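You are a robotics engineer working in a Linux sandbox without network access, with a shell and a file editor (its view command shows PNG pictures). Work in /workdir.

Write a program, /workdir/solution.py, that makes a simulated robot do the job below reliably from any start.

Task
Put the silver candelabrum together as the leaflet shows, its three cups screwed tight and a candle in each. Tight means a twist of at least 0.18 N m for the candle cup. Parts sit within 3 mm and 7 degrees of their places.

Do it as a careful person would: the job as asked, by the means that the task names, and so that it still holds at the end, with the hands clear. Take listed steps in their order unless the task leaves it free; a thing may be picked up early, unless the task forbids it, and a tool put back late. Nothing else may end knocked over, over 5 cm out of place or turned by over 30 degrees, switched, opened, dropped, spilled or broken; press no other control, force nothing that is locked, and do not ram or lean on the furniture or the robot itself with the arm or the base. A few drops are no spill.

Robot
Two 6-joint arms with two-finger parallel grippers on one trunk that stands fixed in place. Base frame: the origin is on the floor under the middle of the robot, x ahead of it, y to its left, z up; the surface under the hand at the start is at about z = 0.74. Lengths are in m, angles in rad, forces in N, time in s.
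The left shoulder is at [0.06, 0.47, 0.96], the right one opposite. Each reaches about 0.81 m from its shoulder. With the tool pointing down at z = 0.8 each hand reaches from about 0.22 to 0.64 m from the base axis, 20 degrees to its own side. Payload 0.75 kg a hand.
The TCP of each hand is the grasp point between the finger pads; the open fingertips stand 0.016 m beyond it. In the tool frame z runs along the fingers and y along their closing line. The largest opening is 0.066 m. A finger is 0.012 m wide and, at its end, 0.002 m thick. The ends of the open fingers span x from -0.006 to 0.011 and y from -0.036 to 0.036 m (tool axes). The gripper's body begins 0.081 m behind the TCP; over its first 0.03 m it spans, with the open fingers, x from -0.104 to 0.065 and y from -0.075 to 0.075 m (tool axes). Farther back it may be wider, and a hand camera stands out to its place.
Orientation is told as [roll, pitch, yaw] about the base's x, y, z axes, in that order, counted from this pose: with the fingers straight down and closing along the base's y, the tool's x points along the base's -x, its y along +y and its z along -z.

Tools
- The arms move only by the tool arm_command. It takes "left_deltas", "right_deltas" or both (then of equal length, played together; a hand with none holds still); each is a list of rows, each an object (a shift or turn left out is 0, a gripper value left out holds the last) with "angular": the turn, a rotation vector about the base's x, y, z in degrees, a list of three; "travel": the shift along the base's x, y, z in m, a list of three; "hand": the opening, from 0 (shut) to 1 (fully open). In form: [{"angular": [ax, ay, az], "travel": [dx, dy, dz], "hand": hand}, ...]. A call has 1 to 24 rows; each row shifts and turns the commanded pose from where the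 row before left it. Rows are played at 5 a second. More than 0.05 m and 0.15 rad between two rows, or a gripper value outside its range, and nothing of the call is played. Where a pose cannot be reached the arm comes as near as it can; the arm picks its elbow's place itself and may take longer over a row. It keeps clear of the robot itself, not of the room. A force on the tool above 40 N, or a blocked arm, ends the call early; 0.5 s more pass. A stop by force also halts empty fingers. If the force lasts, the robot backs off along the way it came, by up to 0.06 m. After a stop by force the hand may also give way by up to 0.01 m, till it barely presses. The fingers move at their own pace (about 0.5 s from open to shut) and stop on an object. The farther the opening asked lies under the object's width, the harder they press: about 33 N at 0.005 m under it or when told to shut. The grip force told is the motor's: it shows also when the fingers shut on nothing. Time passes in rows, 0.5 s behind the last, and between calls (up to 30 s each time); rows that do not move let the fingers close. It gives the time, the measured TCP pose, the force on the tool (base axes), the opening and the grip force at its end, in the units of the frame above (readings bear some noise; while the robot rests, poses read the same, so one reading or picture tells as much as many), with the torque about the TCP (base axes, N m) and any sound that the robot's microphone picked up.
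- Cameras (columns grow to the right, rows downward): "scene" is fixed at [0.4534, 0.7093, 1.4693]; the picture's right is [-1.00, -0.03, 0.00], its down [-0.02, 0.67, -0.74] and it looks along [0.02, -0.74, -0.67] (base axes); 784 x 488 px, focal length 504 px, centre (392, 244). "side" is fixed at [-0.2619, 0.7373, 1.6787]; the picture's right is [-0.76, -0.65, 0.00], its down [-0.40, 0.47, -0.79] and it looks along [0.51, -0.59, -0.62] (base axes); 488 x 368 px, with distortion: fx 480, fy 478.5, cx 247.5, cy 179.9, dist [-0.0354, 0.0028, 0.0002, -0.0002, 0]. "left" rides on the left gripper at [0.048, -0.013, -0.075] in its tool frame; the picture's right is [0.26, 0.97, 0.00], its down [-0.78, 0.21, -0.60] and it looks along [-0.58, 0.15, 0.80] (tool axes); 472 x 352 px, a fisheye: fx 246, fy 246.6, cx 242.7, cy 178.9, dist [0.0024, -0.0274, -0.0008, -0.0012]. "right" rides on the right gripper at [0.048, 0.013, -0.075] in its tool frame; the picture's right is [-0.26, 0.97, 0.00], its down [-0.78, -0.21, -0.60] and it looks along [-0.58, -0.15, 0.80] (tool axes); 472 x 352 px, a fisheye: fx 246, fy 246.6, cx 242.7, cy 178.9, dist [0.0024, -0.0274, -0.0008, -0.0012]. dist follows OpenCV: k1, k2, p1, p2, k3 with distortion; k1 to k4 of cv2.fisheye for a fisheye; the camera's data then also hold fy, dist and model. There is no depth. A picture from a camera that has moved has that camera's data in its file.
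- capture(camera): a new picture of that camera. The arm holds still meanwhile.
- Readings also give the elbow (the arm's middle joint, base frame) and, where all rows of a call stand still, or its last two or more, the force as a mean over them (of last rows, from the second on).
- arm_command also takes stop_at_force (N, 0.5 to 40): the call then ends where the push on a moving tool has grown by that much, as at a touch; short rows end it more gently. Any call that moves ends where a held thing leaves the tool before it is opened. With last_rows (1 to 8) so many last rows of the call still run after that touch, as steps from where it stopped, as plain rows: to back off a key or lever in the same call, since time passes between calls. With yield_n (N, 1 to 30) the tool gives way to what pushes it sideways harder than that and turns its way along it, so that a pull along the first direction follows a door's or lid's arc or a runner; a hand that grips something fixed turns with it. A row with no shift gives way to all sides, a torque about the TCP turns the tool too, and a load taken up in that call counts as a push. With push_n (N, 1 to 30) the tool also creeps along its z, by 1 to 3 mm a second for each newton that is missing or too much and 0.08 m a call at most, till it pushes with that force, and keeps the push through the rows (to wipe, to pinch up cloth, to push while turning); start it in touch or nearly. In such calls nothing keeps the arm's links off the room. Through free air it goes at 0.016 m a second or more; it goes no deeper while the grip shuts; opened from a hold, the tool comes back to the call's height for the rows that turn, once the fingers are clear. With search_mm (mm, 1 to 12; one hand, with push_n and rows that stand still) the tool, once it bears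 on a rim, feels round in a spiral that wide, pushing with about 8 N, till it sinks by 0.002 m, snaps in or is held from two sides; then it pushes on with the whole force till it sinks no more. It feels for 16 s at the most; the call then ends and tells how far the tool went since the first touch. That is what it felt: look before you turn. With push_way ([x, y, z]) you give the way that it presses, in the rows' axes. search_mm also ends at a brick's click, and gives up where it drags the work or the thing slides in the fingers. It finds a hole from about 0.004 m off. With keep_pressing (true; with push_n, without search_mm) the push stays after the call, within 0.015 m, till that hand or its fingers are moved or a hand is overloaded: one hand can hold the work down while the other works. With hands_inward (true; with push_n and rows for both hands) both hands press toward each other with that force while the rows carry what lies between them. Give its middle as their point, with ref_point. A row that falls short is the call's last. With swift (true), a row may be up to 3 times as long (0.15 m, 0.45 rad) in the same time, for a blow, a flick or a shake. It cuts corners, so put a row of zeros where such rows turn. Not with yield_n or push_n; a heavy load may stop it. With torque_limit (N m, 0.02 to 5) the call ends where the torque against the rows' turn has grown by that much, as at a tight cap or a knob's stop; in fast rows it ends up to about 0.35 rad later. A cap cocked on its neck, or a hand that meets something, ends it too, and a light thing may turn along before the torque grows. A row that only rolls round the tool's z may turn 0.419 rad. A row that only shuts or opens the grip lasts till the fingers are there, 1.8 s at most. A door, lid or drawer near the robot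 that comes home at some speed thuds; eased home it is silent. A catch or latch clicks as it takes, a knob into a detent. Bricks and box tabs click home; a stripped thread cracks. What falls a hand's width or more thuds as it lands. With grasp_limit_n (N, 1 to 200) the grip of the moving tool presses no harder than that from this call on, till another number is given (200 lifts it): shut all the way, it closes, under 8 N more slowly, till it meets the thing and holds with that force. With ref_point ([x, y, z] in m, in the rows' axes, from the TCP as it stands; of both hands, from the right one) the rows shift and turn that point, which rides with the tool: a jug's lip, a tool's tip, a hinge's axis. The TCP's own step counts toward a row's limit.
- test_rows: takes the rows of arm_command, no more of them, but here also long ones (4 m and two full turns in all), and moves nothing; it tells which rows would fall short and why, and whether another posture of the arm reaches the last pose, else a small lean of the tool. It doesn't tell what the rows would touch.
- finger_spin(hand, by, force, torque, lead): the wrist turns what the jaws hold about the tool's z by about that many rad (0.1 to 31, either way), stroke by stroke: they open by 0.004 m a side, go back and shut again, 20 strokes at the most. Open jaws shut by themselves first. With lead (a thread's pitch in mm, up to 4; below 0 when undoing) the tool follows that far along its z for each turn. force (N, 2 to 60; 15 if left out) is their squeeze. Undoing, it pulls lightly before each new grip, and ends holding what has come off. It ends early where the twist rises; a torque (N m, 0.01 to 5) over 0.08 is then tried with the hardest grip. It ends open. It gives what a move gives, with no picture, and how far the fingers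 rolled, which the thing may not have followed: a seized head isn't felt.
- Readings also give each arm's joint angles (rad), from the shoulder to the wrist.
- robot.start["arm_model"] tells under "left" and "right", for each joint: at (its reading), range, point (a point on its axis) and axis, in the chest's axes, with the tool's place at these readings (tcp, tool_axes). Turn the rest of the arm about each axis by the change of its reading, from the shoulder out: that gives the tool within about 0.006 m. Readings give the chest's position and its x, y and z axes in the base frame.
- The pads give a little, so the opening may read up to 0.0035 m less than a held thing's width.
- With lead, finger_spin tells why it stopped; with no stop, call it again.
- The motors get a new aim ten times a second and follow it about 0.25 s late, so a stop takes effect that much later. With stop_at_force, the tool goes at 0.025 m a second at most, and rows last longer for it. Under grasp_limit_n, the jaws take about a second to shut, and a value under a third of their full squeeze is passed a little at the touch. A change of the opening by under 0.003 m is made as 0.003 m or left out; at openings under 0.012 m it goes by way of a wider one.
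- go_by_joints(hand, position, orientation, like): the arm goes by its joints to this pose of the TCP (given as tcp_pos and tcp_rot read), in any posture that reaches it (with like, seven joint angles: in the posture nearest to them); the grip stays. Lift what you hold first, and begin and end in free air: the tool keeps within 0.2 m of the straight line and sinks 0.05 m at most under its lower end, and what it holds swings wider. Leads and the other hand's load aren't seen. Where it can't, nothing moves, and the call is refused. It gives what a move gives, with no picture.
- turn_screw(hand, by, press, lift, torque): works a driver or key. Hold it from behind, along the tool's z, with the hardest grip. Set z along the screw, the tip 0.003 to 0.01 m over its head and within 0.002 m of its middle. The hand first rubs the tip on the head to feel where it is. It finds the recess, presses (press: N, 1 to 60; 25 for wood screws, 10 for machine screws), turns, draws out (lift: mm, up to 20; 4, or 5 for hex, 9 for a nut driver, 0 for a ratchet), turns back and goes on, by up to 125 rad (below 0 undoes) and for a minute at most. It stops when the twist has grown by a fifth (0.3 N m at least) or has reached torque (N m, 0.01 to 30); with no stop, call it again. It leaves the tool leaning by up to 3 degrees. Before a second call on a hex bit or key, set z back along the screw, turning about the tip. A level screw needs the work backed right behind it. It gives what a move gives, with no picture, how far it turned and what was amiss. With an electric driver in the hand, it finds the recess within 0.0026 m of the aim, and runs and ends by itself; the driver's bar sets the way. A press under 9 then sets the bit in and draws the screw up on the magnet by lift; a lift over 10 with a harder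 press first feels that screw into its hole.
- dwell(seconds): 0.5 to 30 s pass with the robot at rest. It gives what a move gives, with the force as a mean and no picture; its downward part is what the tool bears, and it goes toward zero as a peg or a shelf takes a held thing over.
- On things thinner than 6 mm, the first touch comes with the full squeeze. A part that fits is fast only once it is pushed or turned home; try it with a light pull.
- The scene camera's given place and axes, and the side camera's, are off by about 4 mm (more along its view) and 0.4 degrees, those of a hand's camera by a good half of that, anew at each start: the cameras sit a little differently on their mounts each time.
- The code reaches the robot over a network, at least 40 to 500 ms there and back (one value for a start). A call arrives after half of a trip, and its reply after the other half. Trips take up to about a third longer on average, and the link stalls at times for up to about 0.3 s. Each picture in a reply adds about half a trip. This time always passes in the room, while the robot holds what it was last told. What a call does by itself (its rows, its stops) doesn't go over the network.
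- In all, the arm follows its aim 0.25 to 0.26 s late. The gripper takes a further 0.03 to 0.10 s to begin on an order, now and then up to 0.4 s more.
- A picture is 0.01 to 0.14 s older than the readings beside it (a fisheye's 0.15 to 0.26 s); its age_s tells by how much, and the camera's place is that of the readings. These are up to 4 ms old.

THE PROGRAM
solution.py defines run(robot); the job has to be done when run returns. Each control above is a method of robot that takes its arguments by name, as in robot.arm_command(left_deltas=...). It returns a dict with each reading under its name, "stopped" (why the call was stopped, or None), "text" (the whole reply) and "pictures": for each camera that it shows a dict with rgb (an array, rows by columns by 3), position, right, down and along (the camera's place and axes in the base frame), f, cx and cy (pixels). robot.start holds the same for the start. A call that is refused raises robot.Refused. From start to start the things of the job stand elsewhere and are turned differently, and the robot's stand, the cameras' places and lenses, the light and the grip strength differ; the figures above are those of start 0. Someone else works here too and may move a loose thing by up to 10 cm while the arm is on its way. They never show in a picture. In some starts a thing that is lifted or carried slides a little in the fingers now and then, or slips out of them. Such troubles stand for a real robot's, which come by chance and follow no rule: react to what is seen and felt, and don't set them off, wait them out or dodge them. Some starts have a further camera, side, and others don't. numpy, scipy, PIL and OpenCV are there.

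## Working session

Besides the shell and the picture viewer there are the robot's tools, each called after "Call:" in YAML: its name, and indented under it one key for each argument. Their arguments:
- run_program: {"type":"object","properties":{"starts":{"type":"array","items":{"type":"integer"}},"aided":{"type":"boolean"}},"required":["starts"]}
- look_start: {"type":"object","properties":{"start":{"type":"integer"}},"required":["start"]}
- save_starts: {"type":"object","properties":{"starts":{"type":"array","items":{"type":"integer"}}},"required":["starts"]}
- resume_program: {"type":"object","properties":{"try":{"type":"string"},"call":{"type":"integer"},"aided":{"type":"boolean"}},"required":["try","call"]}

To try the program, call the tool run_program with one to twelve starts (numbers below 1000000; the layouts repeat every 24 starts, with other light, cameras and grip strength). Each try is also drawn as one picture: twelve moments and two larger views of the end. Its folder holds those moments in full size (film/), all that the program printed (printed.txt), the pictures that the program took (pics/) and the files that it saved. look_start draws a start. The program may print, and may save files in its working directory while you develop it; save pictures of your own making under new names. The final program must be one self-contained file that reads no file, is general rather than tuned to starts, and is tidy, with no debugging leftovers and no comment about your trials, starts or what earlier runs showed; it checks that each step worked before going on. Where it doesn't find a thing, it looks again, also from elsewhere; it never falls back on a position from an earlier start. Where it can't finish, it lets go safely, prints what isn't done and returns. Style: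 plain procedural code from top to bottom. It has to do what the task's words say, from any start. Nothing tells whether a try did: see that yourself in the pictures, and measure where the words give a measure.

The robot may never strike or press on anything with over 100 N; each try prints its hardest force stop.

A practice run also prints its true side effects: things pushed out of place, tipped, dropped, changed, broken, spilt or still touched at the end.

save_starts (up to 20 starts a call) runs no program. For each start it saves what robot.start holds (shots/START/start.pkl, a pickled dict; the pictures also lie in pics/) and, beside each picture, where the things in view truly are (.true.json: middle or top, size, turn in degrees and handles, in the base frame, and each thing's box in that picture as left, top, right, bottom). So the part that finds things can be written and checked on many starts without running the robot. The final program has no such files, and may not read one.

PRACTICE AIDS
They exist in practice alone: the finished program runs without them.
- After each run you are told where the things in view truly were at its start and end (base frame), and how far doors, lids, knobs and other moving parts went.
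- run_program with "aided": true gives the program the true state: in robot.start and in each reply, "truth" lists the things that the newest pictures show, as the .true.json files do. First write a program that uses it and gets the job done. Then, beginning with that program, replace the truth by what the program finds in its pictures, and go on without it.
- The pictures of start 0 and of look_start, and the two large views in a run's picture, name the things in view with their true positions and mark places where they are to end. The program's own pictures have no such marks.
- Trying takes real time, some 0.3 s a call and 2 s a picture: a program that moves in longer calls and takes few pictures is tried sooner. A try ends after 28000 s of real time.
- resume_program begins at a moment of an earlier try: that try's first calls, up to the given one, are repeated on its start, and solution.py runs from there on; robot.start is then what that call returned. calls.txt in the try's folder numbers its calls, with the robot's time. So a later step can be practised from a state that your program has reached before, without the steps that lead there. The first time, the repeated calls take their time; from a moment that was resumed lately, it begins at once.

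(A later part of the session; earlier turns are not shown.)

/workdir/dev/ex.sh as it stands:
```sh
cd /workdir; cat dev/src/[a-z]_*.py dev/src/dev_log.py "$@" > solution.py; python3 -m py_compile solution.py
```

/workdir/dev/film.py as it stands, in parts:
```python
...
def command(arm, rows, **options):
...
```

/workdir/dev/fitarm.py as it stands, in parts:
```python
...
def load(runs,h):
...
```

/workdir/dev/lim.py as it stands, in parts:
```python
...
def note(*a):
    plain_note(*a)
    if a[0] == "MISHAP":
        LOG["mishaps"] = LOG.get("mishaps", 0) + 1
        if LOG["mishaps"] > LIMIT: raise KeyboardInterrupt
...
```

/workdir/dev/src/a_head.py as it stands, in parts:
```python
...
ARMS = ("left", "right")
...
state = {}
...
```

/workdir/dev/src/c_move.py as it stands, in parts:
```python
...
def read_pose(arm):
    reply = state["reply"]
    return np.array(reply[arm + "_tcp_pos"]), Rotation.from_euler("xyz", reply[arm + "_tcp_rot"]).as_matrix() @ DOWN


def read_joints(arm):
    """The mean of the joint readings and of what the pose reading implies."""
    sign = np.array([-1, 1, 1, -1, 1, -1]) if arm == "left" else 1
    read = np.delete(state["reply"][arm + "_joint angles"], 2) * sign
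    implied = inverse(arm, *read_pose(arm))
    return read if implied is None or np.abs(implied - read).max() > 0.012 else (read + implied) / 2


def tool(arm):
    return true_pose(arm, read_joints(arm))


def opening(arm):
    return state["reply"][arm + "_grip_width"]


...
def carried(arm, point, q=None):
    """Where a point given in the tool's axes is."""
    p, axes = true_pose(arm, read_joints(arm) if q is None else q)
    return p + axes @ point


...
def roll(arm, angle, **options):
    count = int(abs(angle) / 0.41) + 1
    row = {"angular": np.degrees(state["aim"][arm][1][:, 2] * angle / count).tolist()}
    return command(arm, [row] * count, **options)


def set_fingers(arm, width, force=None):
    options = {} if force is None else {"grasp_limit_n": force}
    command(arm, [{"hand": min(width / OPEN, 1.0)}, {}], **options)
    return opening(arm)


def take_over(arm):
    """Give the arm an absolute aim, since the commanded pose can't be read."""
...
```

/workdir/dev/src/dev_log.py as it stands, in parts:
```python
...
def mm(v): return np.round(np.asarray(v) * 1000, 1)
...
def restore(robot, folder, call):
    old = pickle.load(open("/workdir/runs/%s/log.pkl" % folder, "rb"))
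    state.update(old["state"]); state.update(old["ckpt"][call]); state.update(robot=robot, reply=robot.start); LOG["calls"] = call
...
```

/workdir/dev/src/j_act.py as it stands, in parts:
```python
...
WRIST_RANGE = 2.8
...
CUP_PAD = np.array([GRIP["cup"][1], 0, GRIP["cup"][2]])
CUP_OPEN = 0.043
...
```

```bash
cd /workdir && cat dev/src/i_plan.py; cat dev/e23.py; cat dev/ed.py; cat dev/brief.sh
```

```text
# ---------------------------------------------------------------- planning

ORDER = ("collar", "stem", "knop", "branch", "riser", "pan", "cup", "nozzle", "candle")
TRIPLE = ORDER[5:]
# Heights over the foot's underside: where a part ends on the middle socket, and where it begins to slide on.
SEAT = {"collar": 0.026, "stem": 0.042, "knop": 0.090, "branch": 0.117, "riser": 0.126, "pan": 0.152, "cup": 0.154,
        "nozzle": 0.174, "candle": 0.168}
ROD_TOP = 0.1635
MOUTH = dict.fromkeys(ORDER, ROD_TOP) | {"branch": 0.1725, "nozzle": 0.190, "candle": 0.196}
OUTER_DROP = 0.022
# Where a part is gripped: the height on its axis, the place for it on the pads (x and z), and its width there.
GRIP = {"foot": (0.07, 0.003, 0.002, 0.006), "collar": (0.011, 0.003, 0.008, 0.036), "stem": (0.019, 0.003, 0.006, 0.038),
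        "knop": (0.0105, 0.003, 0.008, 0.032), "branch": (0.0, 0.003, 0.008, 0.025), "riser": (0.014, 0.003, 0.008, 0.024),
        "pan": (0.0095, 0.003, 0.008, 0.053), "cup": (0.022, 0.0005, 0.007, 0.034), "nozzle": (0.0195, 0.003, 0.008, 0.040),
        "candle": (0.045, 0.003, 0.004, 0.020)}
# Parts that are turned over by letting them go on edge, at this tilt in degrees.
TIPPED = {"pan": 80, "nozzle": 84}
HOVER = 0.035
LANE = 0.073
HEADINGS = np.radians(np.arange(0, 360, 15))


def sockets(kind):
    return (0, 1, 2) if kind in TRIPLE else (0,)


def socket_places(site, heading):
    """Where each socket's heights are counted from."""
    along = SPAN * rot_z(heading)[:, 0]
    return [spot(site, TABLE), spot(site, TABLE - OUTER_DROP) + along, spot(site, TABLE - OUTER_DROP) - along]


def set_sockets(site, heading):
    state.update(heading=heading, sockets=socket_places(site, heading))


def seated(kind, index):
    axes = rot_z(state["heading"]) if kind == "branch" else np.eye(3)
    return {"kind": kind, "p": state["sockets"][index] + UP * SEAT[kind], "axes": axes}


def world_now(*without):
    parts = [part for part in state["loose"] + [state["foot"]] if not any(part is w for w in without)]
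    return all_posts(parts + [seated(*place) for place in state["done"]])


def world_then(kind, index, part):
    """The obstacles at the time when a part is due on a socket."""
    stage = ORDER.index(kind)
    built = [seated(k, i) for k in ORDER[:stage + 1] for i in sockets(k) if (k, i) != (kind, index)]
    loose_parts = [p for p in state["loose"] if p is not part and ORDER.index(p["kind"]) >= stage]
    return all_posts(built + loose_parts + [dict(state["foot"], p=state["sockets"][0])])


def settled(kind, xy, axes):
    """A part that was let go in some attitude, at the nearest tilt at which it can rest."""
    x, y, z = axes[:, 2]
    tilt = np.radians(min(RESTS[kind], key=lambda rest: abs(np.radians(rest) - np.arccos(np.clip(z, -1, 1)))))
    p, axes = resting(kind, xy, np.arctan2(y, x) * (tilt > 0), tilt)
    return {"kind": kind, "p": p, "axes": axes}


def grips(part):
    """The ways to grip a part: a class, the tool's attitude in the part's axes, the pad point, the width and a cost."""
    kind = part["kind"]
    _, x, z, width = GRIP[kind]
    pad, options = np.array([x, 0, z]), []
    if kind == "branch":
        for azimuth, swing, roll in itertools.product((90, -90), (0, 20, -20, 35, -35), (90, -90)):
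            turned = attitude(*np.radians([azimuth + swing, 90, roll]))
            options.append((("faces", azimuth, swing, roll), turned, np.array([x, 0, 0.0205]), 0.018, abs(swing) / 40))
        for azimuth, lean in itertools.product((0, 20, -20, 160, 180, -160), (0, 15, -15, 30)):
            options.append((("flanks", azimuth, lean), attitude(*np.radians([azimuth, lean])), pad, width, abs(lean) / 30))
    elif upright(part):
        higher = {"cup": 0.008, "candle": 0.014, "riser": 0.005}.get(kind, 0.0)
        for lean, azimuth in itertools.product((0, 20, 35, 45), HEADINGS):
            options.append((("full", lean), attitude(azimuth, np.radians(lean)), pad, width, 0.0))
        for lean, azimuth in itertools.product((35, 40, 45, 50, 55, 60), np.radians(np.arange(-90, 91, 10))):
            turned = part["axes"].T @ attitude(azimuth, np.radians(lean))
            options.append((("tips", lean), turned, np.array([x, 0, 0.0115]) - higher * turned[2], width, 2.5))
    else:
        for lean, azimuth in itertools.product(range(-175, 181, 5), (0, np.pi)):
            options.append((("lying", lean), attitude(azimuth, np.radians(lean)), pad, width, 0.0))
    return options


def strain(q):
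    """How awkward a posture is: near a limit, or so stretched that the joints stick."""
    margin = np.minimum(q - JOINT_LOW, JOINT_HIGH - q)
    return float(np.exp(-margin / [0.2, 0.1, 0.3, 0.2, 0.15, 0.3]) @ [1, 2, 3, 0.5, 1.5, 0.3])


def judge(arm, p, axes, width, obstacles, rise, limit=np.inf):
    """The cost of coming straight down to a pose; infinite if the arm can't, the hand has no room or it passes a limit."""
    joints = [joints_for(arm, p + UP * h, axes) for h in (0, rise)]
    if joints[0] is None or joints[1] is None or np.abs(joints[0] - joints[1]).max() > 0.7:
        return np.inf
    cost = max(map(strain, joints))
    if cost >= limit:
        return np.inf
    room = clearance(arm, np.linspace(*joints, 3), width, obstacles)
    return cost + 2.5 * np.exp(-room / 0.007) + (0.004 / room) ** 2 if room > 0.001 else np.inf


def grasp(part, arm, grip):
    """The tool's pose for a grip on a part, with the fingertips kept off the table, and how the part then sits in it."""
    _, turned, pad, width, _ = grip
    axes, opened = part["axes"] @ turned, min(width + (0.024 if width < 0.01 else 0.015), OPEN)
    p = part["p"] + GRIP[part["kind"]][0] * part["axes"][:, 2] - axes @ pad
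    lowest = p[2] + min(((FINGER_TIP + [0, opened / 2, 0]) * [1, side, 1] @ axes[2]).min() for side in (1, -1))
    p = p + axes[:, 2] * min(lowest - TABLE - 0.0014, 0) / max(-axes[2, 2], 0.5)
    return {"arm": arm, "grip": grip, "p": p, "axes": axes, "open": opened,
            "rise": max(0.04, posts(part)[:, 4].max() + 0.018 - lowest),
            "held": {"kind": part["kind"], "p": (part["p"] - p) @ axes, "axes": turned.T}}


def ways_up(part):
    """Poses that look the same for a fallen part: spun about its axis, and end for end if it is symmetric."""
    if upright(part) or part["kind"] == "branch":
        return [part]
    spins = HEADINGS[:12] if part["axes"][2, 2] < -0.98 else (0, 0.35, -0.35)
    ways = [dict(part, axes=part["axes"] @ rot_z(spin)) for spin in spins]
    if part["kind"] in ("collar", "knop", "riser"):
        ways += [dict(way, p=way["p"] + height(way["kind"]) * way["axes"][:, 2], axes=way["axes"] * [-1, 1, -1]) for way in ways]
    return ways


def pickups(part, obstacles):
    """The cheapest grasp of each class for each arm."""
    best = {}
    for way, lying in enumerate(ways_up(part)):
        for arm, grip in itertools.product(ARMS, grips(lying)):
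            if (lying["axes"] @ grip[1])[2, 2] > -0.5 or gap(part["p"], SHOULDER[arm]) > 0.82:
                continue
            pick, key = dict(grasp(lying, arm, grip), way=way), (arm, grip[0])
            limit = best[key]["cost"] if key in best else np.inf
            pick["cost"] = grip[4] + judge(arm, pick["p"], pick["axes"], pick["open"], obstacles, pick["rise"], limit - grip[4])
            if pick["cost"] < limit:
                best[key] = pick
    return sorted(best.values(), key=lambda pick: pick["cost"])


def holding(held, p, axes):
    """The tool's pose that brings a held part to a pose."""
    tool_axes = axes @ held["axes"].T
    return p - tool_axes @ held["p"], tool_axes


def placement(pick, p, axes, obstacles, rise, extra=lambda heading, pose: 0.0):
    """The cheapest heading at which to bring a held part down to a pose. Returns the cost and the part's axes."""
    best = np.inf, axes
    for heading in HEADINGS:
        turned = rot_z(heading) @ axes
        pose = holding(pick["held"], p, turned)
        cost = judge(pick["arm"], *pose, pick["open"], obstacles, rise, best[0])
        if cost < best[0] and from_posts(pose[0] + UP * rise + in_tool(pick["held"]) @ pose[1].T, obstacles).min() > 0.004:
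            best = min(best, (cost + extra(heading, pose), turned), key=lambda option: option[0])
    return best


def heading_cost(site, heading):
    """How hard the outer sockets are to reach with the fingers straight down, should the branch turn a little."""
    cost = 0.0
    for slip in (-0.35, 0, 0.35):
        for place in socket_places(site, heading + slip)[1:]:
            cost += min(np.exp((gap(place, SHOULDER[arm]) - 0.55) / 0.02) + 0.3 * (arm != state["busy"]) for arm in ARMS)
    return float(cost)


def mounting(pick, index, obstacles):
    """The cost of putting a held part on a socket, and the part's axes as it goes on."""
    kind, arm, base = pick["held"]["kind"], pick["arm"], state["sockets"][index]
    lean = np.degrees(np.arccos(np.clip(-pick["held"]["axes"][2, 2], -1, 1)))
    if kind == "cup" and lean > 8:
        return np.inf, np.eye(3)

    def extra(heading, pose):
        if kind == "branch":
            return heading_cost(base, heading)
        if kind == "cup":
            return 0.3 * abs(joints_for(arm, *pose)[5] + 2.2)
        return 0.02 * abs(lean - 35) if kind in ORDER[:2] else 0.012 * lean

    low = max(SEAT[kind], MOUTH[kind] - 0.02)
    return placement(pick, base + UP * low, np.eye(3), obstacles, MOUTH[kind] + HOVER - low, extra)


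def direct(part, index, known):
    """The cheapest way for one arm to take a part straight to a socket; `known` keeps the mountings worked out so far."""
    obstacles = world_then(part["kind"], index, part)
    best = {"total": np.inf}
    for pick in pickups(part, obstacles):
        if pick["cost"] < best["total"]:
            key = index, pick["arm"], pick["grip"][0]
            if key not in known:
                cost, goal = mounting(pick, index, obstacles)
                known[key] = cost, goal @ pick["held"]["axes"].T
            cost, tool_axes = known[key]
            best = min(best, dict(pick, total=pick["cost"] + cost, goal=tool_axes @ pick["held"]["axes"]), key=lambda p: p["total"])
    return best


def assignment(kind):
    """Pair the loose parts of a kind with its empty sockets. Gives (part, socket, plan) in the order of the sockets."""
    parts, known = [p for p in state["loose"] if p["kind"] == kind], {}
    empty = [i for i in sockets(kind) if (kind, i) not in state["done"]][:len(parts)]
    plans = [{i: direct(part, i, known) for i in empty} for part in parts]

    def cost(k, i):
        return min(plans[k][i]["total"], 20 + gap(parts[k]["p"], state["sockets"][i]))

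    order = min(itertools.permutations(range(len(parts)), len(empty)), key=lambda o: sum(map(cost, o, empty)))
    return [(parts[k], i, plans[k][i]) for k, i in zip(order, empty)]


def free_spots(kind, arm, goal_arm, obstacles):
    """Open places on the mat that one arm can reach, those first that suit the other arm too."""
    spots = plane((0.46, 0.0), (0.22, 0.56), 0.01, TABLE).reshape(-1, 3).astype(float)
    size = 0.03 if kind == "branch" else radius(kind)
    apart = np.hypot(*(spots[:, None, :2] - obstacles[:, :2]).T).T - obstacles[:, 2] - 0.02 * (obstacles[:, 4] > 0.8)
    room = np.minimum(apart.min(1), floor_room(spots)) - size
    own, next_one = (np.linalg.norm((spots - SHOULDER[a])[:, :2], axis=1) for a in (arm, goal_arm))
    cost = 3 * np.exp(-room / 0.025) + np.exp((own - 0.66) / 0.03) + ((next_one - 0.44) / 0.14) ** 2 + 99 * (room < 0.008)
    found = []
    while len(found) < 10 and cost.min() < 20:
        found.append((cost.min(), spots[cost.argmin()]))
        cost[np.linalg.norm(spots - found[-1][1], axis=1) < 0.035] = 99
    return found


def rest_costs(kind, p, axes, obstacles):
    """For each heading: how cramped a part would be at rest there, and how hard to stand up if it lies."""
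    costs = {}
    for heading in HEADINGS:
        part = {"kind": kind, "p": p, "axes": rot_z(heading) @ axes}
        points = in_tool(part)
        room = min(from_posts(points, obstacles).min(), floor_room(points).min())
        costs[heading] = np.exp(-room / 0.015) if room > 0.004 else np.inf
        if room > 0.004 and not upright(part) and kind not in ("branch", "pan"):
            picks = [grasp(part, arm, grip) for arm in ARMS for grip in grips(part) if abs(grip[0][1]) == 45]
            costs[heading] += 2 * min([6] + [judge(k["arm"], k["p"], k["axes"], k["open"], obstacles, k["rise"], 6) for k in picks])
    return costs


def relay_at(part, index, picks, tilt, keep_clear):
    """The best way to put a part down elsewhere with its axis at a tilt."""
    kind, known = part["kind"], {}
    now = world_now(part)
    later = np.r_[now, world_then(kind, index, part), keep_clear]
    goal_arm = min(ARMS, key=lambda arm: gap(SHOULDER[arm], state["sockets"][index]))
    best = {"total": np.inf}
    for arm in {pick["arm"] for pick in picks}:
        goals = ARMS if (kind in ORDER[:5] or tilt) and arm != goal_arm else (goal_arm,)
        for spot_cost, place in sorted((s for goal in goals for s in free_spots(kind, arm, goal, later)), key=lambda s: s[0]):
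            if spot_cost > best["total"] or gap(place, part["p"]) < 0.03 and upright(part):
                continue
            p, axes = resting(kind, place, 0.0, tilt)
            p[2] += 0.008 * (kind in TIPPED and tilt != 0)
            extra = rest_costs(kind, p, axes, now)
            options = [(pick["cost"] + cost, pick, turned) for pick in [k for k in picks if k["arm"] == arm][:26]
                       for cost, turned in [placement(pick, p, axes, now, pick["rise"], lambda heading, _: extra[heading])]]
            cost, pick, turned = min(options, key=lambda option: option[0])
            if spot_cost + cost < best["total"]:
                before = dict(part)
                part.update(p=p, axes=turned)
                onward = 12 + 20 * gap(place, SHOULDER[goal_arm])
                onward = min(onward, direct(part, index, known)["total"]) if upright(part) or kind == "branch" else 0.0
                part.update(before)
                best = min(best, dict(pick, total=spot_cost + cost + onward, rest=(p, turned)), key=lambda b: b["total"])
    return best


def relay(part, index, keep_clear=NO_POSTS):
    """A grasp and a resting pose that bring a part nearer to going on its socket; None if there is none.

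    A fallen part that can't be stood up at once is laid on its side first.
    """
    kind, picks = part["kind"], pickups(part, world_now(part))
    side = TIPPED.get(kind, RESTS[kind][1])
    for tilt in (90,) if kind == "branch" else (0,) if upright(part) else (10 * (kind == "cup"), side, -side):
        plan = relay_at(part, index, picks, np.radians(tilt), keep_clear)
        if plan["total"] < np.inf:
            return plan
    return None


def blockers(part):
    """The loose parts in the way of a part's best grasp, nearest first, and the room that this grasp needs."""
    others = [p for p in state["loose"] if p is not part]
    for pick in pickups(part, world_now(part, *others))[:1]:
        q = joints_for(pick["arm"], pick["p"], pick["axes"])
        lane = [[*(pick["p"] - back * pick["axes"][:, 2])[:2], 0.06, TABLE, 0.8] for back in (0, 0.06, 0.12, 0.18)]
        near = [p for p in others if clearance(pick["arm"], [q], pick["open"], posts(p)) < min(
            0.006, clearance(pick["arm"], [q], pick["open"], NO_POSTS))]
        return sorted(near, key=lambda p: gap(p["p"], part["p"])), np.array(lane)
    return [], NO_POSTS


def next_relay(part, index, keep_clear=NO_POSTS, depth=3):
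    """The part to move next so that a part gets nearer to its socket, and the plan for that; None if there is none."""
    plan = relay(part, index, keep_clear)
    if plan is not None:
        return part, plan
    in_the_way, lane = blockers(part) if depth else ([], NO_POSTS)
    for neighbour in in_the_way:
        move = next_relay(neighbour, 0, np.r_[keep_clear, lane], depth - 1)
        if move is not None:
            return move
    return None


def from_lane(points, start, ends):
    """How far each point is from the line between a start and each end, seen from above."""
    ways, offsets = (ends - start)[:, None, :2], (points - start)[None, :, :2]
    along = np.clip((ways * offsets).sum(2) / ((ways ** 2).sum(2) + 1e-9), 0, 1)
    return np.linalg.norm(offsets - along[..., None] * ways, axis=2)


def choose_site():
    """Where to build: well within one arm's reach, near the other's, with room around and few parts in the foot's way."""
    foot, parts = spot(state["foot"]["p"], TABLE), state["loose"]
    state["busy"] = min(ARMS, key=lambda arm: sum(gap(p["p"], SHOULDER[arm]) for p in parts if p["kind"] in TRIPLE))
    sites = np.r_[plane((0.4, 0.0), (0.12, 0.3), 0.01, TABLE).reshape(-1, 3), [foot]]
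    near, far = (np.linalg.norm((sites - SHOULDER[arm])[:, :2], axis=1) for arm in (state["busy"], other(state["busy"])))
    cost = ((near - 0.47) / 0.035) ** 2 + np.exp((far - 0.63) / 0.03) + np.exp((0.33 - sites[:, 0]) / 0.02)
    cost += 3 * np.exp((0.075 - np.min([floor_room(foot + f * (sites - foot)) for f in np.linspace(0.2, 1, 9)], 0)) / 0.01)
    for pieces in map(posts, parts):
        cost += 0.6 * ((from_lane(pieces[:, :3], foot, sites) - pieces[:, 2]).min(1) < LANE)
        cost += 0.4 * np.exp((pieces[-1, 2] - np.linalg.norm(sites[:, :2] - pieces[-1, :2], axis=1)) / 0.08)
    cost[-1] -= 1.0
    site = sites[cost.argmin()]
    set_sockets(site, min(HEADINGS, key=lambda heading: heading_cost(site, heading)))


def plan_slide():
    """The best grasp for sliding the foot to the site, with the parts in its way and the room that it needs."""
    foot, site, best = state["foot"], state["sockets"][0], {"total": np.inf}
    by_foot = [(from_lane(pieces[:, :3], foot["p"], site[None]) - pieces[:, 2]).min() < LANE for pieces in map(posts, state["loose"])]
    _, x, z, width = GRIP["foot"]
    for arm, lean, azimuth, swing in itertools.product(ARMS, np.radians([45, 55]), HEADINGS, (0, -0.5, 0.5)):
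        pick = grasp(foot, arm, (("slide",), attitude(azimuth, lean), np.array([x, 0, z]), width, 0.0))
        end = pick["p"] + site - foot["p"], rot_z(swing) @ pick["axes"]
        path = straight_line(arm, (pick["p"], pick["axes"]), end, 0.03)
        cost = np.inf if path is None else 0.5 * abs(swing) + max(map(strain, path))
        if cost < best["total"]:
            cost += judge(arm, pick["p"], pick["axes"], pick["open"], posts(foot)[2:], pick["rise"])
            cost += judge(arm, *end, pick["open"], NO_POSTS, pick["rise"])
        if cost < best["total"] and clearance(arm, path, pick["open"], NO_POSTS) > 0.005:
            in_the_way = [part for part, near in zip(state["loose"], by_foot)
                          if near or clearance(arm, path, pick["open"], posts(part)) < 0.008]
            points = [carried(arm, np.array([0, 0, -back]), q)[:2] for q in path for back in (0, 0.07, 0.14)]
            plan = dict(pick, cost=cost, total=cost + 1.5 * len(in_the_way), way=0, end=end, in_the_way=in_the_way,
                        lane=np.array([[*xy, LANE, TABLE, TABLE + 0.03] for xy in points]))
            best = min(best, plan, key=lambda option: option["total"])
    return best
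VARIANT = "A"
def truth():
    r = state["robot"].capture(camera="scene")
    T = {t["name"].split()[-1]: t for t in r["truth"]}
    return {k: (T[k]["centre"], [v for kk, v in T[k].items() if "turn" in kk]) for k in ("foot", "branch", "cup", "riser") if k in T}
def main(robot):
    L = pickle.load(open("/workdir/runs/026_start52/log.pkl", "rb")); call = max(c for c in L["ckpt"] if c < 490)
    restore(robot, "026_start52", call); arm = "right"
    for a in ARMS: state["aim"][a] = read_pose(a)
    note(truth())
    def tw(): 
        r = [state["robot"].dwell(seconds=0.5) for _ in range(6)]
        return round(float(np.mean([x[arm + "_ft_torque"][2] for x in r])), 3), np.mean([x[arm + "_contact_force"] for x in r], 0).round(1)
    if VARIANT == "A": command(arm, [{"travel": [0, 0, -0.005]}] * 2)
    note(tw())
    for k in range(11):
        roll(arm, 0.07)
        note(round(read_joints(arm)[5], 3), *tw(), opening(arm), mm(tool(arm)[0]), truth())
import re
def sub(f,a,b,n=1):
    p=f'/workdir/dev/src/{f}.py'; s=open(p).read(); assert s.count(a)>=1,(f,a); assert n!=1 or s.count(a)==1,(f,a,s.count(a)); open(p,'w').write(s.replace(a,b))
def subfun(f,name,b):
    p=f'/workdir/dev/src/{f}.py'; s=open(p).read()
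    i=s.index('def %s('%name); j=re.search(r'\n\n\n|\Z',s[i:]).start()+i
    if not b.strip(): open(p,'w').write(s[:i]+s[j+3:]); return
    open(p,'w').write(s[:i]+b.strip('\n')+(s[j:] if j<len(s) else '\n'))
#!/bin/bash
# brief.sh RUN [width]: the log without the routine lines
grep -v "^ *File\|^    [a-z~^r]\|^ *[~^]\|^$" /workdir/runs/$1/out.txt | grep -v "slid -\?[0-9]\|CKPT\|calibrate" | cut -c1-${2:-120}
```

```bash
cd /workdir && ls runs/ | tail -30; ls runs/027_start52 runs/026_start52; cat runs/027_start52/out.txt | cut -c1-250; cat runs/027_start52/printed.txt | head -30; cat shots/0/pics/*scene.true.json 2>/dev/null | head -60 || ls shots/0
```

```text
012_start13
012_start17
012_start2
012_start6
012_start9
013_start9
014_start9
015_start9
016_start9
017_start9
018_start9
019_start0
019_start24
019_start33
019_start48
019_start9
020_start13
020_start2
021_start13
022_start2
023_start2
024_start26
024_start37
025_start30
025_start50
026_start49
026_start51
026_start52
026_start53
027_start52
runs/026_start52:
calls.txt
film
film.png
log.pkl
out.txt
pics
printed.txt
solution.py

runs/027_start52:
calls.txt
film
film.png
log.pkl
out.txt
pics
printed.txt
solution.py
 940.5  420 {'foot': ([0.37, -0.067, 0.822], []), 'branch': ([0.371, -0.067, 0.856], []), 'cup': ([0.37, -0.067, 0.912], []), 'riser': ([0.37, -0.066, 0.879], [])}
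 941.8  427 (-0.077, array([ 2.6,  3.8, 12.3]))
 949.3  435 2.169 0.11 [0.9 1.3 8.8] 0.0324 [365.6 -63.9 925.8] {'foot': ([0.37, -0.067, 0.822], []), 'branch': ([0.371, -0.066, 0.856], []), 'cup': ([0.37, -0.067, 0.912], []), 'riser': ([0.371, -0.066, 0.879], [])}
 956.9  443 2.238 0.117 [-5.9 -7.9  3.5] 0.0324 [365.7 -64.1 925.5] {'foot': ([0.37, -0.067, 0.822], []), 'branch': ([0.371, -0.066, 0.856], []), 'cup': ([0.37, -0.067, 0.912], []), 'riser': ([0.371, -0.066, 0.879], [])}
 964.6  451 2.311 0.103 [-2.3 -1.8  5.5] 0.032 [365.1 -63.  925. ] {'foot': ([0.37, -0.067, 0.822], []), 'branch': ([0.371, -0.066, 0.856], []), 'cup': ([0.37, -0.067, 0.912], []), 'riser': ([0.371, -0.066, 0.879], [])}
 972.3  459 2.386 0.097 [-1.3 -1.8  6.2] 0.032 [365.4 -62.9 925.3] {'foot': ([0.37, -0.067, 0.822], []), 'branch': ([0.371, -0.066, 0.856], []), 'cup': ([0.37, -0.067, 0.912], []), 'riser': ([0.371, -0.066, 0.879], [])}
 979.9  467 2.456 0.087 [ 0.5 -0.   7.5] 0.032 [365.5 -62.9 925.3] {'foot': ([0.37, -0.067, 0.822], []), 'branch': ([0.371, -0.066, 0.856], []), 'cup': ([0.37, -0.067, 0.912], []), 'riser': ([0.371, -0.066, 0.879], [])}
 987.5  475 2.521 0.127 [1.6 3.1 8.7] 0.032 [365.7 -63.  925.2] {'foot': ([0.37, -0.067, 0.822], []), 'branch': ([0.371, -0.066, 0.856], []), 'cup': ([0.37, -0.067, 0.912], []), 'riser': ([0.371, -0.066, 0.879], [])}
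 995.2  483 2.594 0.115 [-4.3 -5.6  1.9] 0.032 [365.6 -62.9 924.9] {'foot': ([0.37, -0.067, 0.822], []), 'branch': ([0.371, -0.066, 0.856], []), 'cup': ([0.37, -0.067, 0.912], []), 'riser': ([0.371, -0.066, 0.879], [])}
1003.0  491 2.663 0.117 [-4.4 -5.5  2.2] 0.032 [365.6 -62.7 924.8] {'foot': ([0.37, -0.067, 0.822], []), 'branch': ([0.371, -0.066, 0.856], []), 'cup': ([0.37, -0.067, 0.912], []), 'riser': ([0.371, -0.066, 0.879], [])}
1010.6  499 2.729 0.153 [1.4 2.3 8.1] 0.032 [365.6 -62.7 924.9] {'foot': ([0.37, -0.067, 0.822], []), 'branch': ([0.371, -0.066, 0.856], []), 'cup': ([0.37, -0.067, 0.912], []), 'riser': ([0.371, -0.066, 0.879], [])}
1018.3  507 2.798 0.16 [1.4 1.6 7.2] 0.032 [365.8 -62.9 925.1] {'foot': ([0.37, -0.067, 0.822], []), 'branch': ([0.371, -0.066, 0.856], []), 'cup': ([0.37, -0.067, 0.912], []), 'riser': ([0.371, -0.066, 0.879], [])}
1025.9  515 2.87 0.165 [1.6 1.9 8.2] 0.032 [366.1 -63.  925.1] {'foot': ([0.37, -0.067, 0.822], []), 'branch': ([0.371, -0.066, 0.856], []), 'cup': ([0.37, -0.067, 0.912], []), 'riser': ([0.371, -0.066, 0.879], [])}
1025.9  515 END 8 set() cpu 1
{"time_s": 0.0, "things": [{"name": "candelabrum foot", "centre": [0.458, -0.026, 0.822], "size": [0.124, 0.124, 0.164], "yaw": 48.0, "tilt": 0, "foot_top_z": [0.74, 0.903], "box": [371, 202, 431, 287]}, {"name": "reel collar", "centre": [0.467, 0.201, 0.748], "size": [0.037, 0.035, 0.016], "yaw": -30.0, "tilt": 0, "foot_top_z": [0.74, 0.756], "box": [383, 344, 404, 366]}, {"name": "fluted stem", "centre": [0.399, 0.108, 0.764], "size": [0.04, 0.038, 0.048], "yaw": -119.0, "tilt": 0, "foot_top_z": [0.74, 0.788], "box": [421, 295, 442, 323]}, {"name": "gilt knop", "centre": [0.617, 0.115, 0.749], "size": [0.033, 0.032, 0.018], "yaw": 125.0, "tilt": 0, "foot_top_z": [0.74, 0.758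], "box": [304, 306, 322, 322]}, {"name": "silver branch", "centre": [0.533, 0.323, 0.753], "size": [0.224, 0.025, 0.051], "yaw": 5.0, "tilt": 90, "foot_top_z": [0.74, 0.765], "box": [275, 400, 420, 438]}, {"name": "plain riser", "centre": [0.542, 0.123, 0.753], "size": [0.025, 0.025, 0.026], "yaw": 148.0, "tilt": 0, "foot_top_z": [0.74, 0.766], "box": [346, 307, 360, 326]}, {"name": "drip pan", "centre": [0.298, -0.101, 0.745], "size": [0.053, 0.053, 0.01], "yaw": 4.0, "tilt": 0, "foot_top_z": [0.74, 0.75], "box": [463, 231, 488, 250]}, {"name": "gilt nozzle", "centre": [0.32, 0.015, 0.751], "size": [0.04, 0.04, 0.022], "yaw": 147.0, "tilt": 0, "foot_top_z": [0.74, 0.762], "box": [460, 267, 481, 286]}, {"name": "red candle", "centre": [0.528, -0.302, 0.779], "size": [0.02, 0.02, 0.078], "yaw": -95.0, "tilt": 0, "foot_top_z": [0.74, 0.818], "box": [370, 157, 379, 188]}, {"name": "drip pan", "centre": [0.331, -0.269, 0.745], "size": [0.053, 0.053, 0.01], "yaw": -71.0, "tilt": 0, "foot_top_z": [0.74, 0.75], "box": [445, 186, 467, 202]}, {"name": "gilt nozzle", "centre": [0.471, -0.214, 0.751], "size": [0.04, 0.04, 0.022], "yaw": -25.0, "tilt": 0, "foot_top_z": [0.74, 0.762], "box": [388, 196, 405, 212]}, {"name": "red candle", "centre": [0.452, -0.359, 0.779], "size": [0.02, 0.02, 0.078], "yaw": 4.0, "tilt": 0, "foot_top_z": [0.74, 0.818], "box": [402, 145, 410, 175]}, {"name": "drip pan", "centre": [0.35, -0.384, 0.745], "size": [0.053, 0.053, 0.01], "yaw": -87.0, "tilt": 0, "foot_top_z": [0.74, 0.75], "box": [435, 160, 456, 174]}, {"name": "gilt nozzle", "centre": [0.498, -0.408, 0.751], "size": [0.04, 0.04, 0.022], "yaw": 83.0, "tilt": 0, "foot_top_z": [0.74, 0.762], "box": [380, 151, 396, 165]}, {"name": "red candle", "centre": [0.615, -0.005, 0.779], "size": [0.02, 0.02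, 0.078], "yaw": -133.0, "tilt": 0, "foot_top_z": [0.74, 0.818], "box": [315, 241, 329, 274]}, {"name": "candle cup", "centre": [0.629, -0.116, 0.758], "size": [0.034, 0.034, 0.036], "yaw": 174.0, "tilt": 0, "foot_top_z": [0.74, 0.776], "box": [314, 217, 331, 238]}]}
```

```bash
cd /workdir && grep -n "snug\|stroke\|started\|heading\|take cup\|retighten\|seated" runs/026_start52/out.txt | sed -n 1,140p | cut -c1-150
```

```text
23: 234.1  114 take cup [ 662.8 -280.8  739.9] right ('full', 20) 1.8
31: 281.1  135 take cup [631.2 109.8 740. ] left ('full', 35) 1.6
61: 419.2  206    seated [-0.3  0.  -0.2] 0.69
79: 480.8  242    seated [0.7 0.4 0. ] 0.76
93: 528.5  271    seated [-1.   0.8  0.1] 0.53
105: 601.0  309    heading [-45.  -30.2] 0.48
117: 655.2  341    seated [-0.5  0.7  0.2] 0.71
128: 712.8  370    seated [-0.  -0.8  0.6] 0.44
139: 753.9  395    seated [ 0.6 -1.4 -3.6] 0.43
150: 803.5  419    seated [1.3 0.5 0.1] 0.58
152: 803.5  419 take cup [ 411.8 -326.8  740. ] right ('full', 0) 0.4
161: 864.2  454    started [ 0.2  0.5 -1.2] 0.04 0.032
162: 877.4  459    stroke True 2.8 0.04 0.0317 [0.5 0.3 1.9] [-1.2  1.6  1.5]
163: 887.9  464    stroke True 2.8 0.03 0.0317 [-1.1  0.9 -0.8] [-1.1  1.3 -1.9]
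164: 903.7  473    stroke True 2.81 0.03 0.0324 [0.1 0.8 4.6] [-0.7  1.5  3.8]
165: 917.0  479    stroke True 2.8 0.03 0.0317 [ 0.1 -0.   1.5] [-0.4  0.3  1.3]
166: 928.7  486    stroke True 2.79 0.04 0.0317 [-0.  -0.4  1.4] [-0.4 -0.   1. ]
168: 940.5  490    stroke False 2.13 -0.17 0.0324 [ 0.2 -0.9  0.9] [-1.7 -0.2  0.5]
169: 942.4  492      snug 2.171 0.16 0.0324 [365.6 -63.9 925.4]
170: 943.2  494      snug 2.237 0.175 0.0324 [365.2 -64.  925.1]
171: 945.4  496      snug 2.309 0.195 0.0324 [365.4 -63.7 925.3]
172: 947.3  498      snug 2.378 0.22 0.0324 [365.5 -63.9 925.3]
173: 949.2  500      snug 2.45 0.2 0.0324 [365.4 -63.9 925.3]
174: 951.3  502      snug 2.518 0.225 0.0324 [365.6 -64.  925.3]
175: 953.3  505      snug 2.582 0.223 0.0324 [365.7 -63.9 925.3]
176: 956.3  510      snug 2.655 0.242 0.0324 [365.8 -63.9 925.3]
177: 961.9  516      snug 2.725 0.24 0.0324 [365.7 -63.5 925.3]
178: 968.4  522      snug 2.794 0.26 0.0324 [365.9 -63.6 925.3]
179: 974.8  526      snug 2.868 0.225 0.0324 [366.1 -63.1 925.6]
180: 987.2  533    stroke False -2.79 0.03 0.0317 [ 0.5 -0.  -1.6] [ 0.5 -0.  -1.6]
181: 989.1  535      snug -2.734 0.13 0.0317 [367.5 -62.9 923.2]
182: 989.9  538      snug -2.669 0.237 0.0317 [368.1 -62.8 923. ]
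183: 993.0  544      snug -2.609 0.252 0.0317 [368.4 -62.6 922.9]
184: 999.3  550      snug -2.541 0.252 0.0317 [368.7 -62.8 922.6]
185:1005.7  556      snug -2.469 0.29 0.0317 [368.8 -63.2 922.2]
186:1017.1  562    seated [-3.3  1.4  0.1] 0.36
188:1026.7  568    heading [-29.3 -38.3] 0.43
190:1026.7  568 take cup [ 499.4 -340.1  740. ] right ('full', 0) 0.2
199:1078.8  596    started [ 0.1 -0.1 -1.2] 0.03 0.0317
200:1090.5  601    stroke True 2.8 0.06 0.0324 [ 0.4 -0.   0.5] [-1.3  1.9  2.5]
201:1102.1  607    stroke True 2.81 0.03 0.0317 [ 0.1  0.3 -0.8] [ 0.1 -1.2 -0.8]
202:1112.9  613    stroke True 2.81 0.05 0.0317 [0.1 0.1 1.5] [0.6 0.7 1.8]
203:1123.5  618    stroke True 2.81 0.03 0.0324 [-0.3 -0.1 -1.4] [ 0.3 -3.  -2.5]
204:1133.8  623    stroke True 2.81 0.06 0.032 [ 0.2 -0.7  0. ] [-0.3  0.8  2.6]
206:1146.1  630    stroke False 2.22 -0.59 0.032 [ 0.3 -0.5  2.9] [0.5 0.6 3.6]
207:1147.0  631      snug 2.219 0.13 0.0317 [ 444.1 -126.8  906.3]
208:1147.9  637      snug 2.271 0.3 0.0317 [ 444.4 -127.4  906.2]
209:1159.2  643    seated [1.8 0.1 0.3] 0.66
211:1160.4  644 take cup [420.9 139.6 740. ] left ('full', 0) 0.2
220:1214.0  676    started [ 0.5 -0.6 -1.5] -0.01 0.0313
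221:1225.0  681    stroke True 2.8 0.03 0.0324 [ 0.2 -0.5 -0.4] [-0.5 -1.1  1.9]
222:1236.3  687    stroke True 2.8 0.02 0.0317 [-1.  -0.3  1.4] [-0.8 -0.5  1.3]
223:1248.3  694    stroke True 2.8 0.03 0.0313 [-1.2 -1.1 -0.4] [1.3 0.9 0.2]
224:1262.5  702    stroke True 2.8 0.06 0.0317 [-2.2  0.4 -1.6] [ 5.   1.2 -0.2]
225:1272.8  707    stroke True 2.79 0.0 0.0317 [-1.8 -0.3 -0. ] [-1.8 -1.4 -0.3]
226:1285.4  713    stroke True 2.81 0.04 0.0317 [-2.   0.3 -1.2] [-1.  -0.6 -1. ]
228:1297.7  719    stroke False 0.25 -0.18 0.0317 [-1.8 -0.7  0.6] [-6.3  0.1  1.9]
229:1298.6  721      snug 0.29 0.205 0.0317 [279.6  -1.7 904. ]
230:1300.5  725      snug 0.353 0.245 0.0317 [280.2  -1.3 904. ]
231:1304.6  731      snug 0.419 0.263 0.0317 [281.1  -0.5 903.9]
232:1311.0  737      snug 0.495 0.265 0.0317 [281.6  -0.3 903.4]
233:1325.0  744    stroke False -2.79 -0.02 0.032 [-2.4 -0.4 -0. ] [-2.4 -0.4 -0. ]
234:1325.8  745      snug -2.738 0.16 0.0317 [282.4  -2.9 902.1]
235:1326.6  749      snug -2.678 0.242 0.0317 [282.3  -3.  902.1]
236:1330.9  755      snug -2.614 0.298 0.0317 [282.4  -2.9 901.6]
237:1342.5  761    seated [-4.   1.5 -0.5] 0.61
248:1392.7  791    seated [ 0.3 -0.2 -0.5] 0.7
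260:1437.3  815    seated [ 1.4 -0.  -0.7] 0.68
271:1479.2  841    seated [ 0.3 -0.8 -0.7] 0.89
282:1525.0  864    seated [ 1.6 -0.6 -0.6] 0.52
294:1568.7  891    seated [ 0.6 -0.9 -0.9] 0.52
305:1617.0  918    seated [ 2.6  0.1 -0.4] 0.54
```

```bash
cd /workdir && cat > dev/e23.py <<'EOF'
VARIANT = "A"
def truth():
    r = state["robot"].capture(camera="scene")
    out = {}
    for t in r["truth"]:
        k = t["name"].split()[-1]
        if k in ("foot", "collar", "stem", "knop", "branch", "cup", "riser", "pan") and abs(t["centre"][0] - 0.37) < 0.02 and abs(t["centre"][1] + 0.067) < 0.02: out[k] = t["yaw"]
    return out
def main(robot):
    L = pickle.load(open("/workdir/runs/026_start52/log.pkl", "rb")); call = max(c for c in L["ckpt"] if c < 490)
    restore(robot, "026_start52", call); arm = "right"
    for a in ARMS: state["aim"][a] = read_pose(a)
    note(truth())
    def tw(n=4): 
        r = [state["reply"]] + [state["robot"].dwell(seconds=0.5) for _ in range(n)]
        return [x[arm + "_ft_torque"][2] for x in r], np.mean([x[arm + "_contact_force"] for x in r], 0).round(1)
    if VARIANT == "A": command(arm, [{"travel": [0, 0, -0.005]}] * 2)
    note(tw(1))
    for k in range(11):
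        roll(arm, 0.07)
        note(round(read_joints(arm)[5], 3), *tw(2), opening(arm), mm(tool(arm)[0]), truth())
    note(*tw(12), truth())
    set_fingers(arm, CUP_OPEN); take_over(arm); note(truth())
    roll(arm, -WRIST_RANGE - read_joints(arm)[5])
    target = np.array([0.0, 0.0, 0.0]) + carried(arm, CUP_PAD)
    set_fingers(arm, 0, 200); note("regrip", tw(1), truth())
    for k in range(11):
        roll(arm, 0.07)
        note(round(read_joints(arm)[5], 3), *tw(2), opening(arm), mm(tool(arm)[0]), truth())
    note(*tw(12), truth())
EOF
bash dev/ex.sh dev/e23.py
```

```text
(no output)
```

Call:
resume_program:
  try: "026_start52"
  call: 490
  aided: true

```text
start 52: the program ran to its end; ended at 1049 s after 124 calls; force stops 0; side effects: cand cup0 is still touched; picture: runs/028_start52/film.png
truly, at the start (base frame, m): candelabrum foot middle [0.504, 0.018, 0.822], turned 175.0 degrees; reel collar middle [0.648, 0.166, 0.748], turned 100.0 degrees; fluted stem middle [0.527, 0.436, 0.764], turned 163.0 degrees; gilt knop middle [0.302, 0.153, 0.749], turned 149.0 degrees; silver branch middle [0.49, 0.276, 0.753], turned 26.0 degrees; plain riser middle [0.307, 0.426, 0.753], turned -65.0 degrees; drip pan middle [0.293, -0.177, 0.745], turned -73.0 degrees; gilt nozzle middle [0.483, -0.245, 0.751], turned 82.0 degrees; red candle middle [0.512, -0.118, 0.779], turned -7.0 degrees; drip pan middle [0.384, 0.045, 0.745], turned 17.0 degrees; gilt nozzle middle [0.653, -0.367, 0.751], turned 76.0 degrees; red candle middle [0.335, -0.077, 0.779], turned -170.0 degrees; drip pan middle [0.318, -0.271, 0.745], turned 58.0 degrees; gilt nozzle middle [0.461, -0.138, 0.751], turned -92.0 degrees; red candle middle [0.419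, -0.193, 0.779], turned -72.0 degrees; candle cup middle [0.416, -0.329, 0.758], turned 71.0 degrees
truly, at the end (base frame, m): candelabrum foot middle [0.369, -0.066, 0.822], turned 145.0 degrees; reel collar middle [0.369, -0.066, 0.774], turned 60.0 degrees; fluted stem middle [0.369, -0.066, 0.806], turned -141.0 degrees; gilt knop middle [0.369, -0.065, 0.839], turned -105.0 degrees; silver branch middle [0.369, -0.066, 0.856], turned -45.0 degrees; plain riser middle [0.369, -0.066, 0.879], turned 115.0 degrees; drip pan middle [0.37, -0.066, 0.897], turned -176.0 degrees; gilt nozzle middle [0.483, -0.245, 0.751], turned 82.0 degrees; red candle middle [0.512, -0.118, 0.779], turned -7.0 degrees; drip pan middle [0.299, 0.006, 0.875], turned 139.0 degrees; gilt nozzle middle [0.653, -0.367, 0.751], turned 76.0 degrees; red candle middle [0.503, -0.442, 0.779], turned 115.0 degrees; drip pan middle [0.44, -0.137, 0.875], turned -47.0 degrees; gilt nozzle middle [0.555, -0.534, 0.751], turned -18.0 degrees; red candle middle [0.419, -0.193, 0.779], turned -72.0 degrees; candle cup middle [0.369, -0.066, 0.912], turned 160.0 degrees
```

```bash
cd /workdir && cat runs/028_start52/out.txt | cut -c1-260
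```

```text
 940.5  420 {'foot': 151.0, 'collar': 66.0, 'stem': -134.0, 'knop': -98.0, 'branch': -38.0, 'riser': 119.0, 'pan': -173.0, 'cup': -131.0}
 941.8  422 ([-0.09, -0.11], array([ 3.6,  4.8, 13.7]))
 943.7  426 2.17 [0.19, 0.1, 0.11] [ 1.3  1.9 10.6] 0.0324 [365.5 -64.1 925.6] {'foot': 151.0, 'collar': 66.0, 'stem': -134.0, 'knop': -98.0, 'branch': -38.0, 'riser': 119.0, 'pan': -173.0, 'cup': -133.0}
 946.9  430 2.239 [0.19, 0.17, 0.15] [-6.  -8.4  3.5] 0.0324 [365.7 -64.  925.6] {'foot': 151.0, 'collar': 66.0, 'stem': -134.0, 'knop': -98.0, 'branch': -38.0, 'riser': 119.0, 'pan': -173.0, 'cup': -137.0}
 950.1  434 2.318 [0.06, 0.05, 0.06] [0.7 0.8 6.1] 0.032 [365.3 -62.9 925.2] {'foot': 150.0, 'collar': 66.0, 'stem': -134.0, 'knop': -98.0, 'branch': -38.0, 'riser': 123.0, 'pan': -168.0, 'cup': -132.0}
 953.3  438 2.376 [0.17, 0.18, 0.13] [-3.1 -3.   3. ] 0.0317 [365.3 -62.7 924.7] {'foot': 150.0, 'collar': 66.0, 'stem': -134.0, 'knop': -98.0, 'branch': -38.0, 'riser': 123.0, 'pan': -168.0, 'cup': -133.0}
 956.5  442 2.447 [0.18, 0.18, 0.12] [0.6 2.5 6.7] 0.0317 [365.5 -62.6 924.8] {'foot': 150.0, 'collar': 66.0, 'stem': -134.0, 'knop': -98.0, 'branch': -38.0, 'riser': 123.0, 'pan': -168.0, 'cup': -137.0}
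 959.7  446 2.521 [0.13, 0.16, 0.08] [-2.3 -2.2  2.9] 0.0317 [365.9 -62.7 924.6] {'foot': 150.0, 'collar': 66.0, 'stem': -134.0, 'knop': -98.0, 'branch': -38.0, 'riser': 123.0, 'pan': -168.0, 'cup': -140.0}
 962.9  450 2.588 [0.23, 0.19, 0.14] [1.4 1.6 6.3] 0.0317 [365.8 -62.9 924.7] {'foot': 150.0, 'collar': 66.0, 'stem': -134.0, 'knop': -99.0, 'branch': -38.0, 'riser': 123.0, 'pan': -168.0, 'cup': -143.0}
 966.2  454 2.657 [0.23, 0.21, 0.19] [1.3 1.7 6.2] 0.0317 [365.7 -62.8 924.7] {'foot': 150.0, 'collar': 66.0, 'stem': -134.0, 'knop': -99.0, 'branch': -38.0, 'riser': 123.0, 'pan': -169.0, 'cup': -147.0}
 969.4  458 2.73 [0.26, 0.22, 0.18] [1.8 2.8 6.7] 0.0317 [365.7 -62.8 924.8] {'foot': 150.0, 'collar': 65.0, 'stem': -134.0, 'knop': -99.0, 'branch': -39.0, 'riser': 123.0, 'pan': -169.0, 'cup': -150.0}
 972.6  462 2.801 [0.28, 0.18, 0.18] [0.5 0.3 4.6] 0.0317 [365.6 -62.8 924.7] {'foot': 150.0, 'collar': 65.0, 'stem': -135.0, 'knop': -99.0, 'branch': -39.0, 'riser': 122.0, 'pan': -169.0, 'cup': -153.0}
 975.8  466 2.867 [0.24, 0.2, 0.22] [-5.3 -6.3  0.1] 0.0317 [365.9 -63.3 924.7] {'foot': 150.0, 'collar': 65.0, 'stem': -135.0, 'knop': -99.0, 'branch': -39.0, 'riser': 122.0, 'pan': -169.0, 'cup': -157.0}
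 975.8  479 [0.24, 0.21, 0.16, 0.15, 0.12, 0.11, 0.1, 0.09, 0.1, 0.1, 0.12, 0.08, 0.09] [-3.2 -4.4  2.8] {'foot': 150.0, 'collar': 65.0, 'stem': -135.0, 'knop': -99.0, 'branch': -39.0, 'riser': 122.0, 'pan': -169.0, 'cup': -157.0}
 994.1  482 {'foot': 150.0, 'collar': 65.0, 'stem': -135.0, 'knop': -99.0, 'branch': -39.0, 'riser': 122.0, 'pan': -169.0, 'cup': -157.0}
 998.9  486 regrip ([0.07, 0.06], array([-3.6, -5.2, -0.4])) {'foot': 150.0, 'collar': 65.0, 'stem': -135.0, 'knop': -99.0, 'branch': -39.0, 'riser': 122.0, 'pan': -170.0, 'cup': -157.0}
1001.0  490 -2.752 [0.32, 0.24, 0.21] [-4.2 -6.3  0.1] 0.0317 [366.2 -64.2 924.8] {'foot': 150.0, 'collar': 65.0, 'stem': -135.0, 'knop': -100.0, 'branch': -40.0, 'riser': 122.0, 'pan': -170.0, 'cup': -160.0}
1004.2  494 -2.685 [0.29, 0.27, 0.26] [3.7 3.7 4.1] 0.0317 [366.3 -64.1 924.5] {'foot': 150.0, 'collar': 65.0, 'stem': -135.0, 'knop': -100.0, 'branch': -40.0, 'riser': 121.0, 'pan': -170.0, 'cup': -164.0}
1007.4  498 -2.614 [0.34, 0.26, 0.25] [-2.3 -4.5  0.4] 0.0317 [366.1 -64.  924.7] {'foot': 149.0, 'collar': 65.0, 'stem': -136.0, 'knop': -100.0, 'branch': -40.0, 'riser': 121.0, 'pan': -170.0, 'cup': -168.0}
1010.6  502 -2.547 [0.33, 0.28, 0.28] [-1.6 -3.1  0.2] 0.0317 [366.2 -64.1 924.2] {'foot': 149.0, 'collar': 64.0, 'stem': -136.0, 'knop': -100.0, 'branch': -40.0, 'riser': 121.0, 'pan': -171.0, 'cup': -172.0}
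1013.9  506 -2.481 [0.31, 0.34, 0.25] [3.3 3.7 3.6] 0.0317 [366.2 -64.1 924.5] {'foot': 149.0, 'collar': 64.0, 'stem': -136.0, 'knop': -100.0, 'branch': -40.0, 'riser': 121.0, 'pan': -171.0, 'cup': -176.0}
1017.1  510 -2.41 [0.4, 0.3, 0.24] [-3.3 -5.3 -0.2] 0.0317 [366.2 -64.2 924.7] {'foot': 149.0, 'collar': 64.0, 'stem': -136.0, 'knop': -101.0, 'branch': -41.0, 'riser': 120.0, 'pan': -171.0, 'cup': 180.0}
1020.2  514 -2.342 [0.42, 0.34, 0.31] [3.5 3.6 3.8] 0.0317 [365.6 -63.6 924.5] {'foot': 149.0, 'collar': 64.0, 'stem': -137.0, 'knop': -101.0, 'branch': -41.0, 'riser': 120.0, 'pan': -172.0, 'cup': 176.0}
1023.5  518 -2.273 [0.4, 0.35, 0.29] [ 0.2 -0.3  1. ] 0.0317 [366.1 -63.9 924.6] {'foot': 149.0, 'collar': 63.0, 'stem': -137.0, 'knop': -101.0, 'branch': -42.0, 'riser': 120.0, 'pan': -172.0, 'cup': 172.0}
1026.7  522 -2.193 [0.31, 0.23, 0.19] [-4.7 -7.2 -0.3] 0.0317 [365.4 -63.6 924.7] {'foot': 148.0, 'collar': 62.0, 'stem': -138.0, 'knop': -102.0, 'branch': -43.0, 'riser': 118.0, 'pan': -173.0, 'cup': 168.0}
1030.0  526 -2.131 [0.41, 0.33, 0.29] [2.  2.5 1.1] 0.0317 [365.3 -63.5 924.2] {'foot': 146.0, 'collar': 60.0, 'stem': -140.0, 'knop': -105.0, 'branch': -45.0, 'riser': 116.0, 'pan': -175.0, 'cup': 164.0}
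1033.2  530 -2.065 [0.45, 0.45, 0.33] [2.2 2.2 3.1] 0.0317 [365.  -63.1 924.6] {'foot': 145.0, 'collar': 60.0, 'stem': -140.0, 'knop': -105.0, 'branch': -45.0, 'riser': 116.0, 'pan': -176.0, 'cup': 161.0}
1033.2  543 [0.45, 0.31, 0.26, 0.24, 0.23, 0.22, 0.18, 0.16, 0.16, 0.16, 0.13, 0.13, 0.16] [0.5 0.5 0.9] {'foot': 145.0, 'collar': 60.0, 'stem': -141.0, 'knop': -105.0, 'branch': -45.0, 'riser': 115.0, 'pan': -176.0, 'cup': 160.0}
1033.2  543 END 8 set() cpu 1
```

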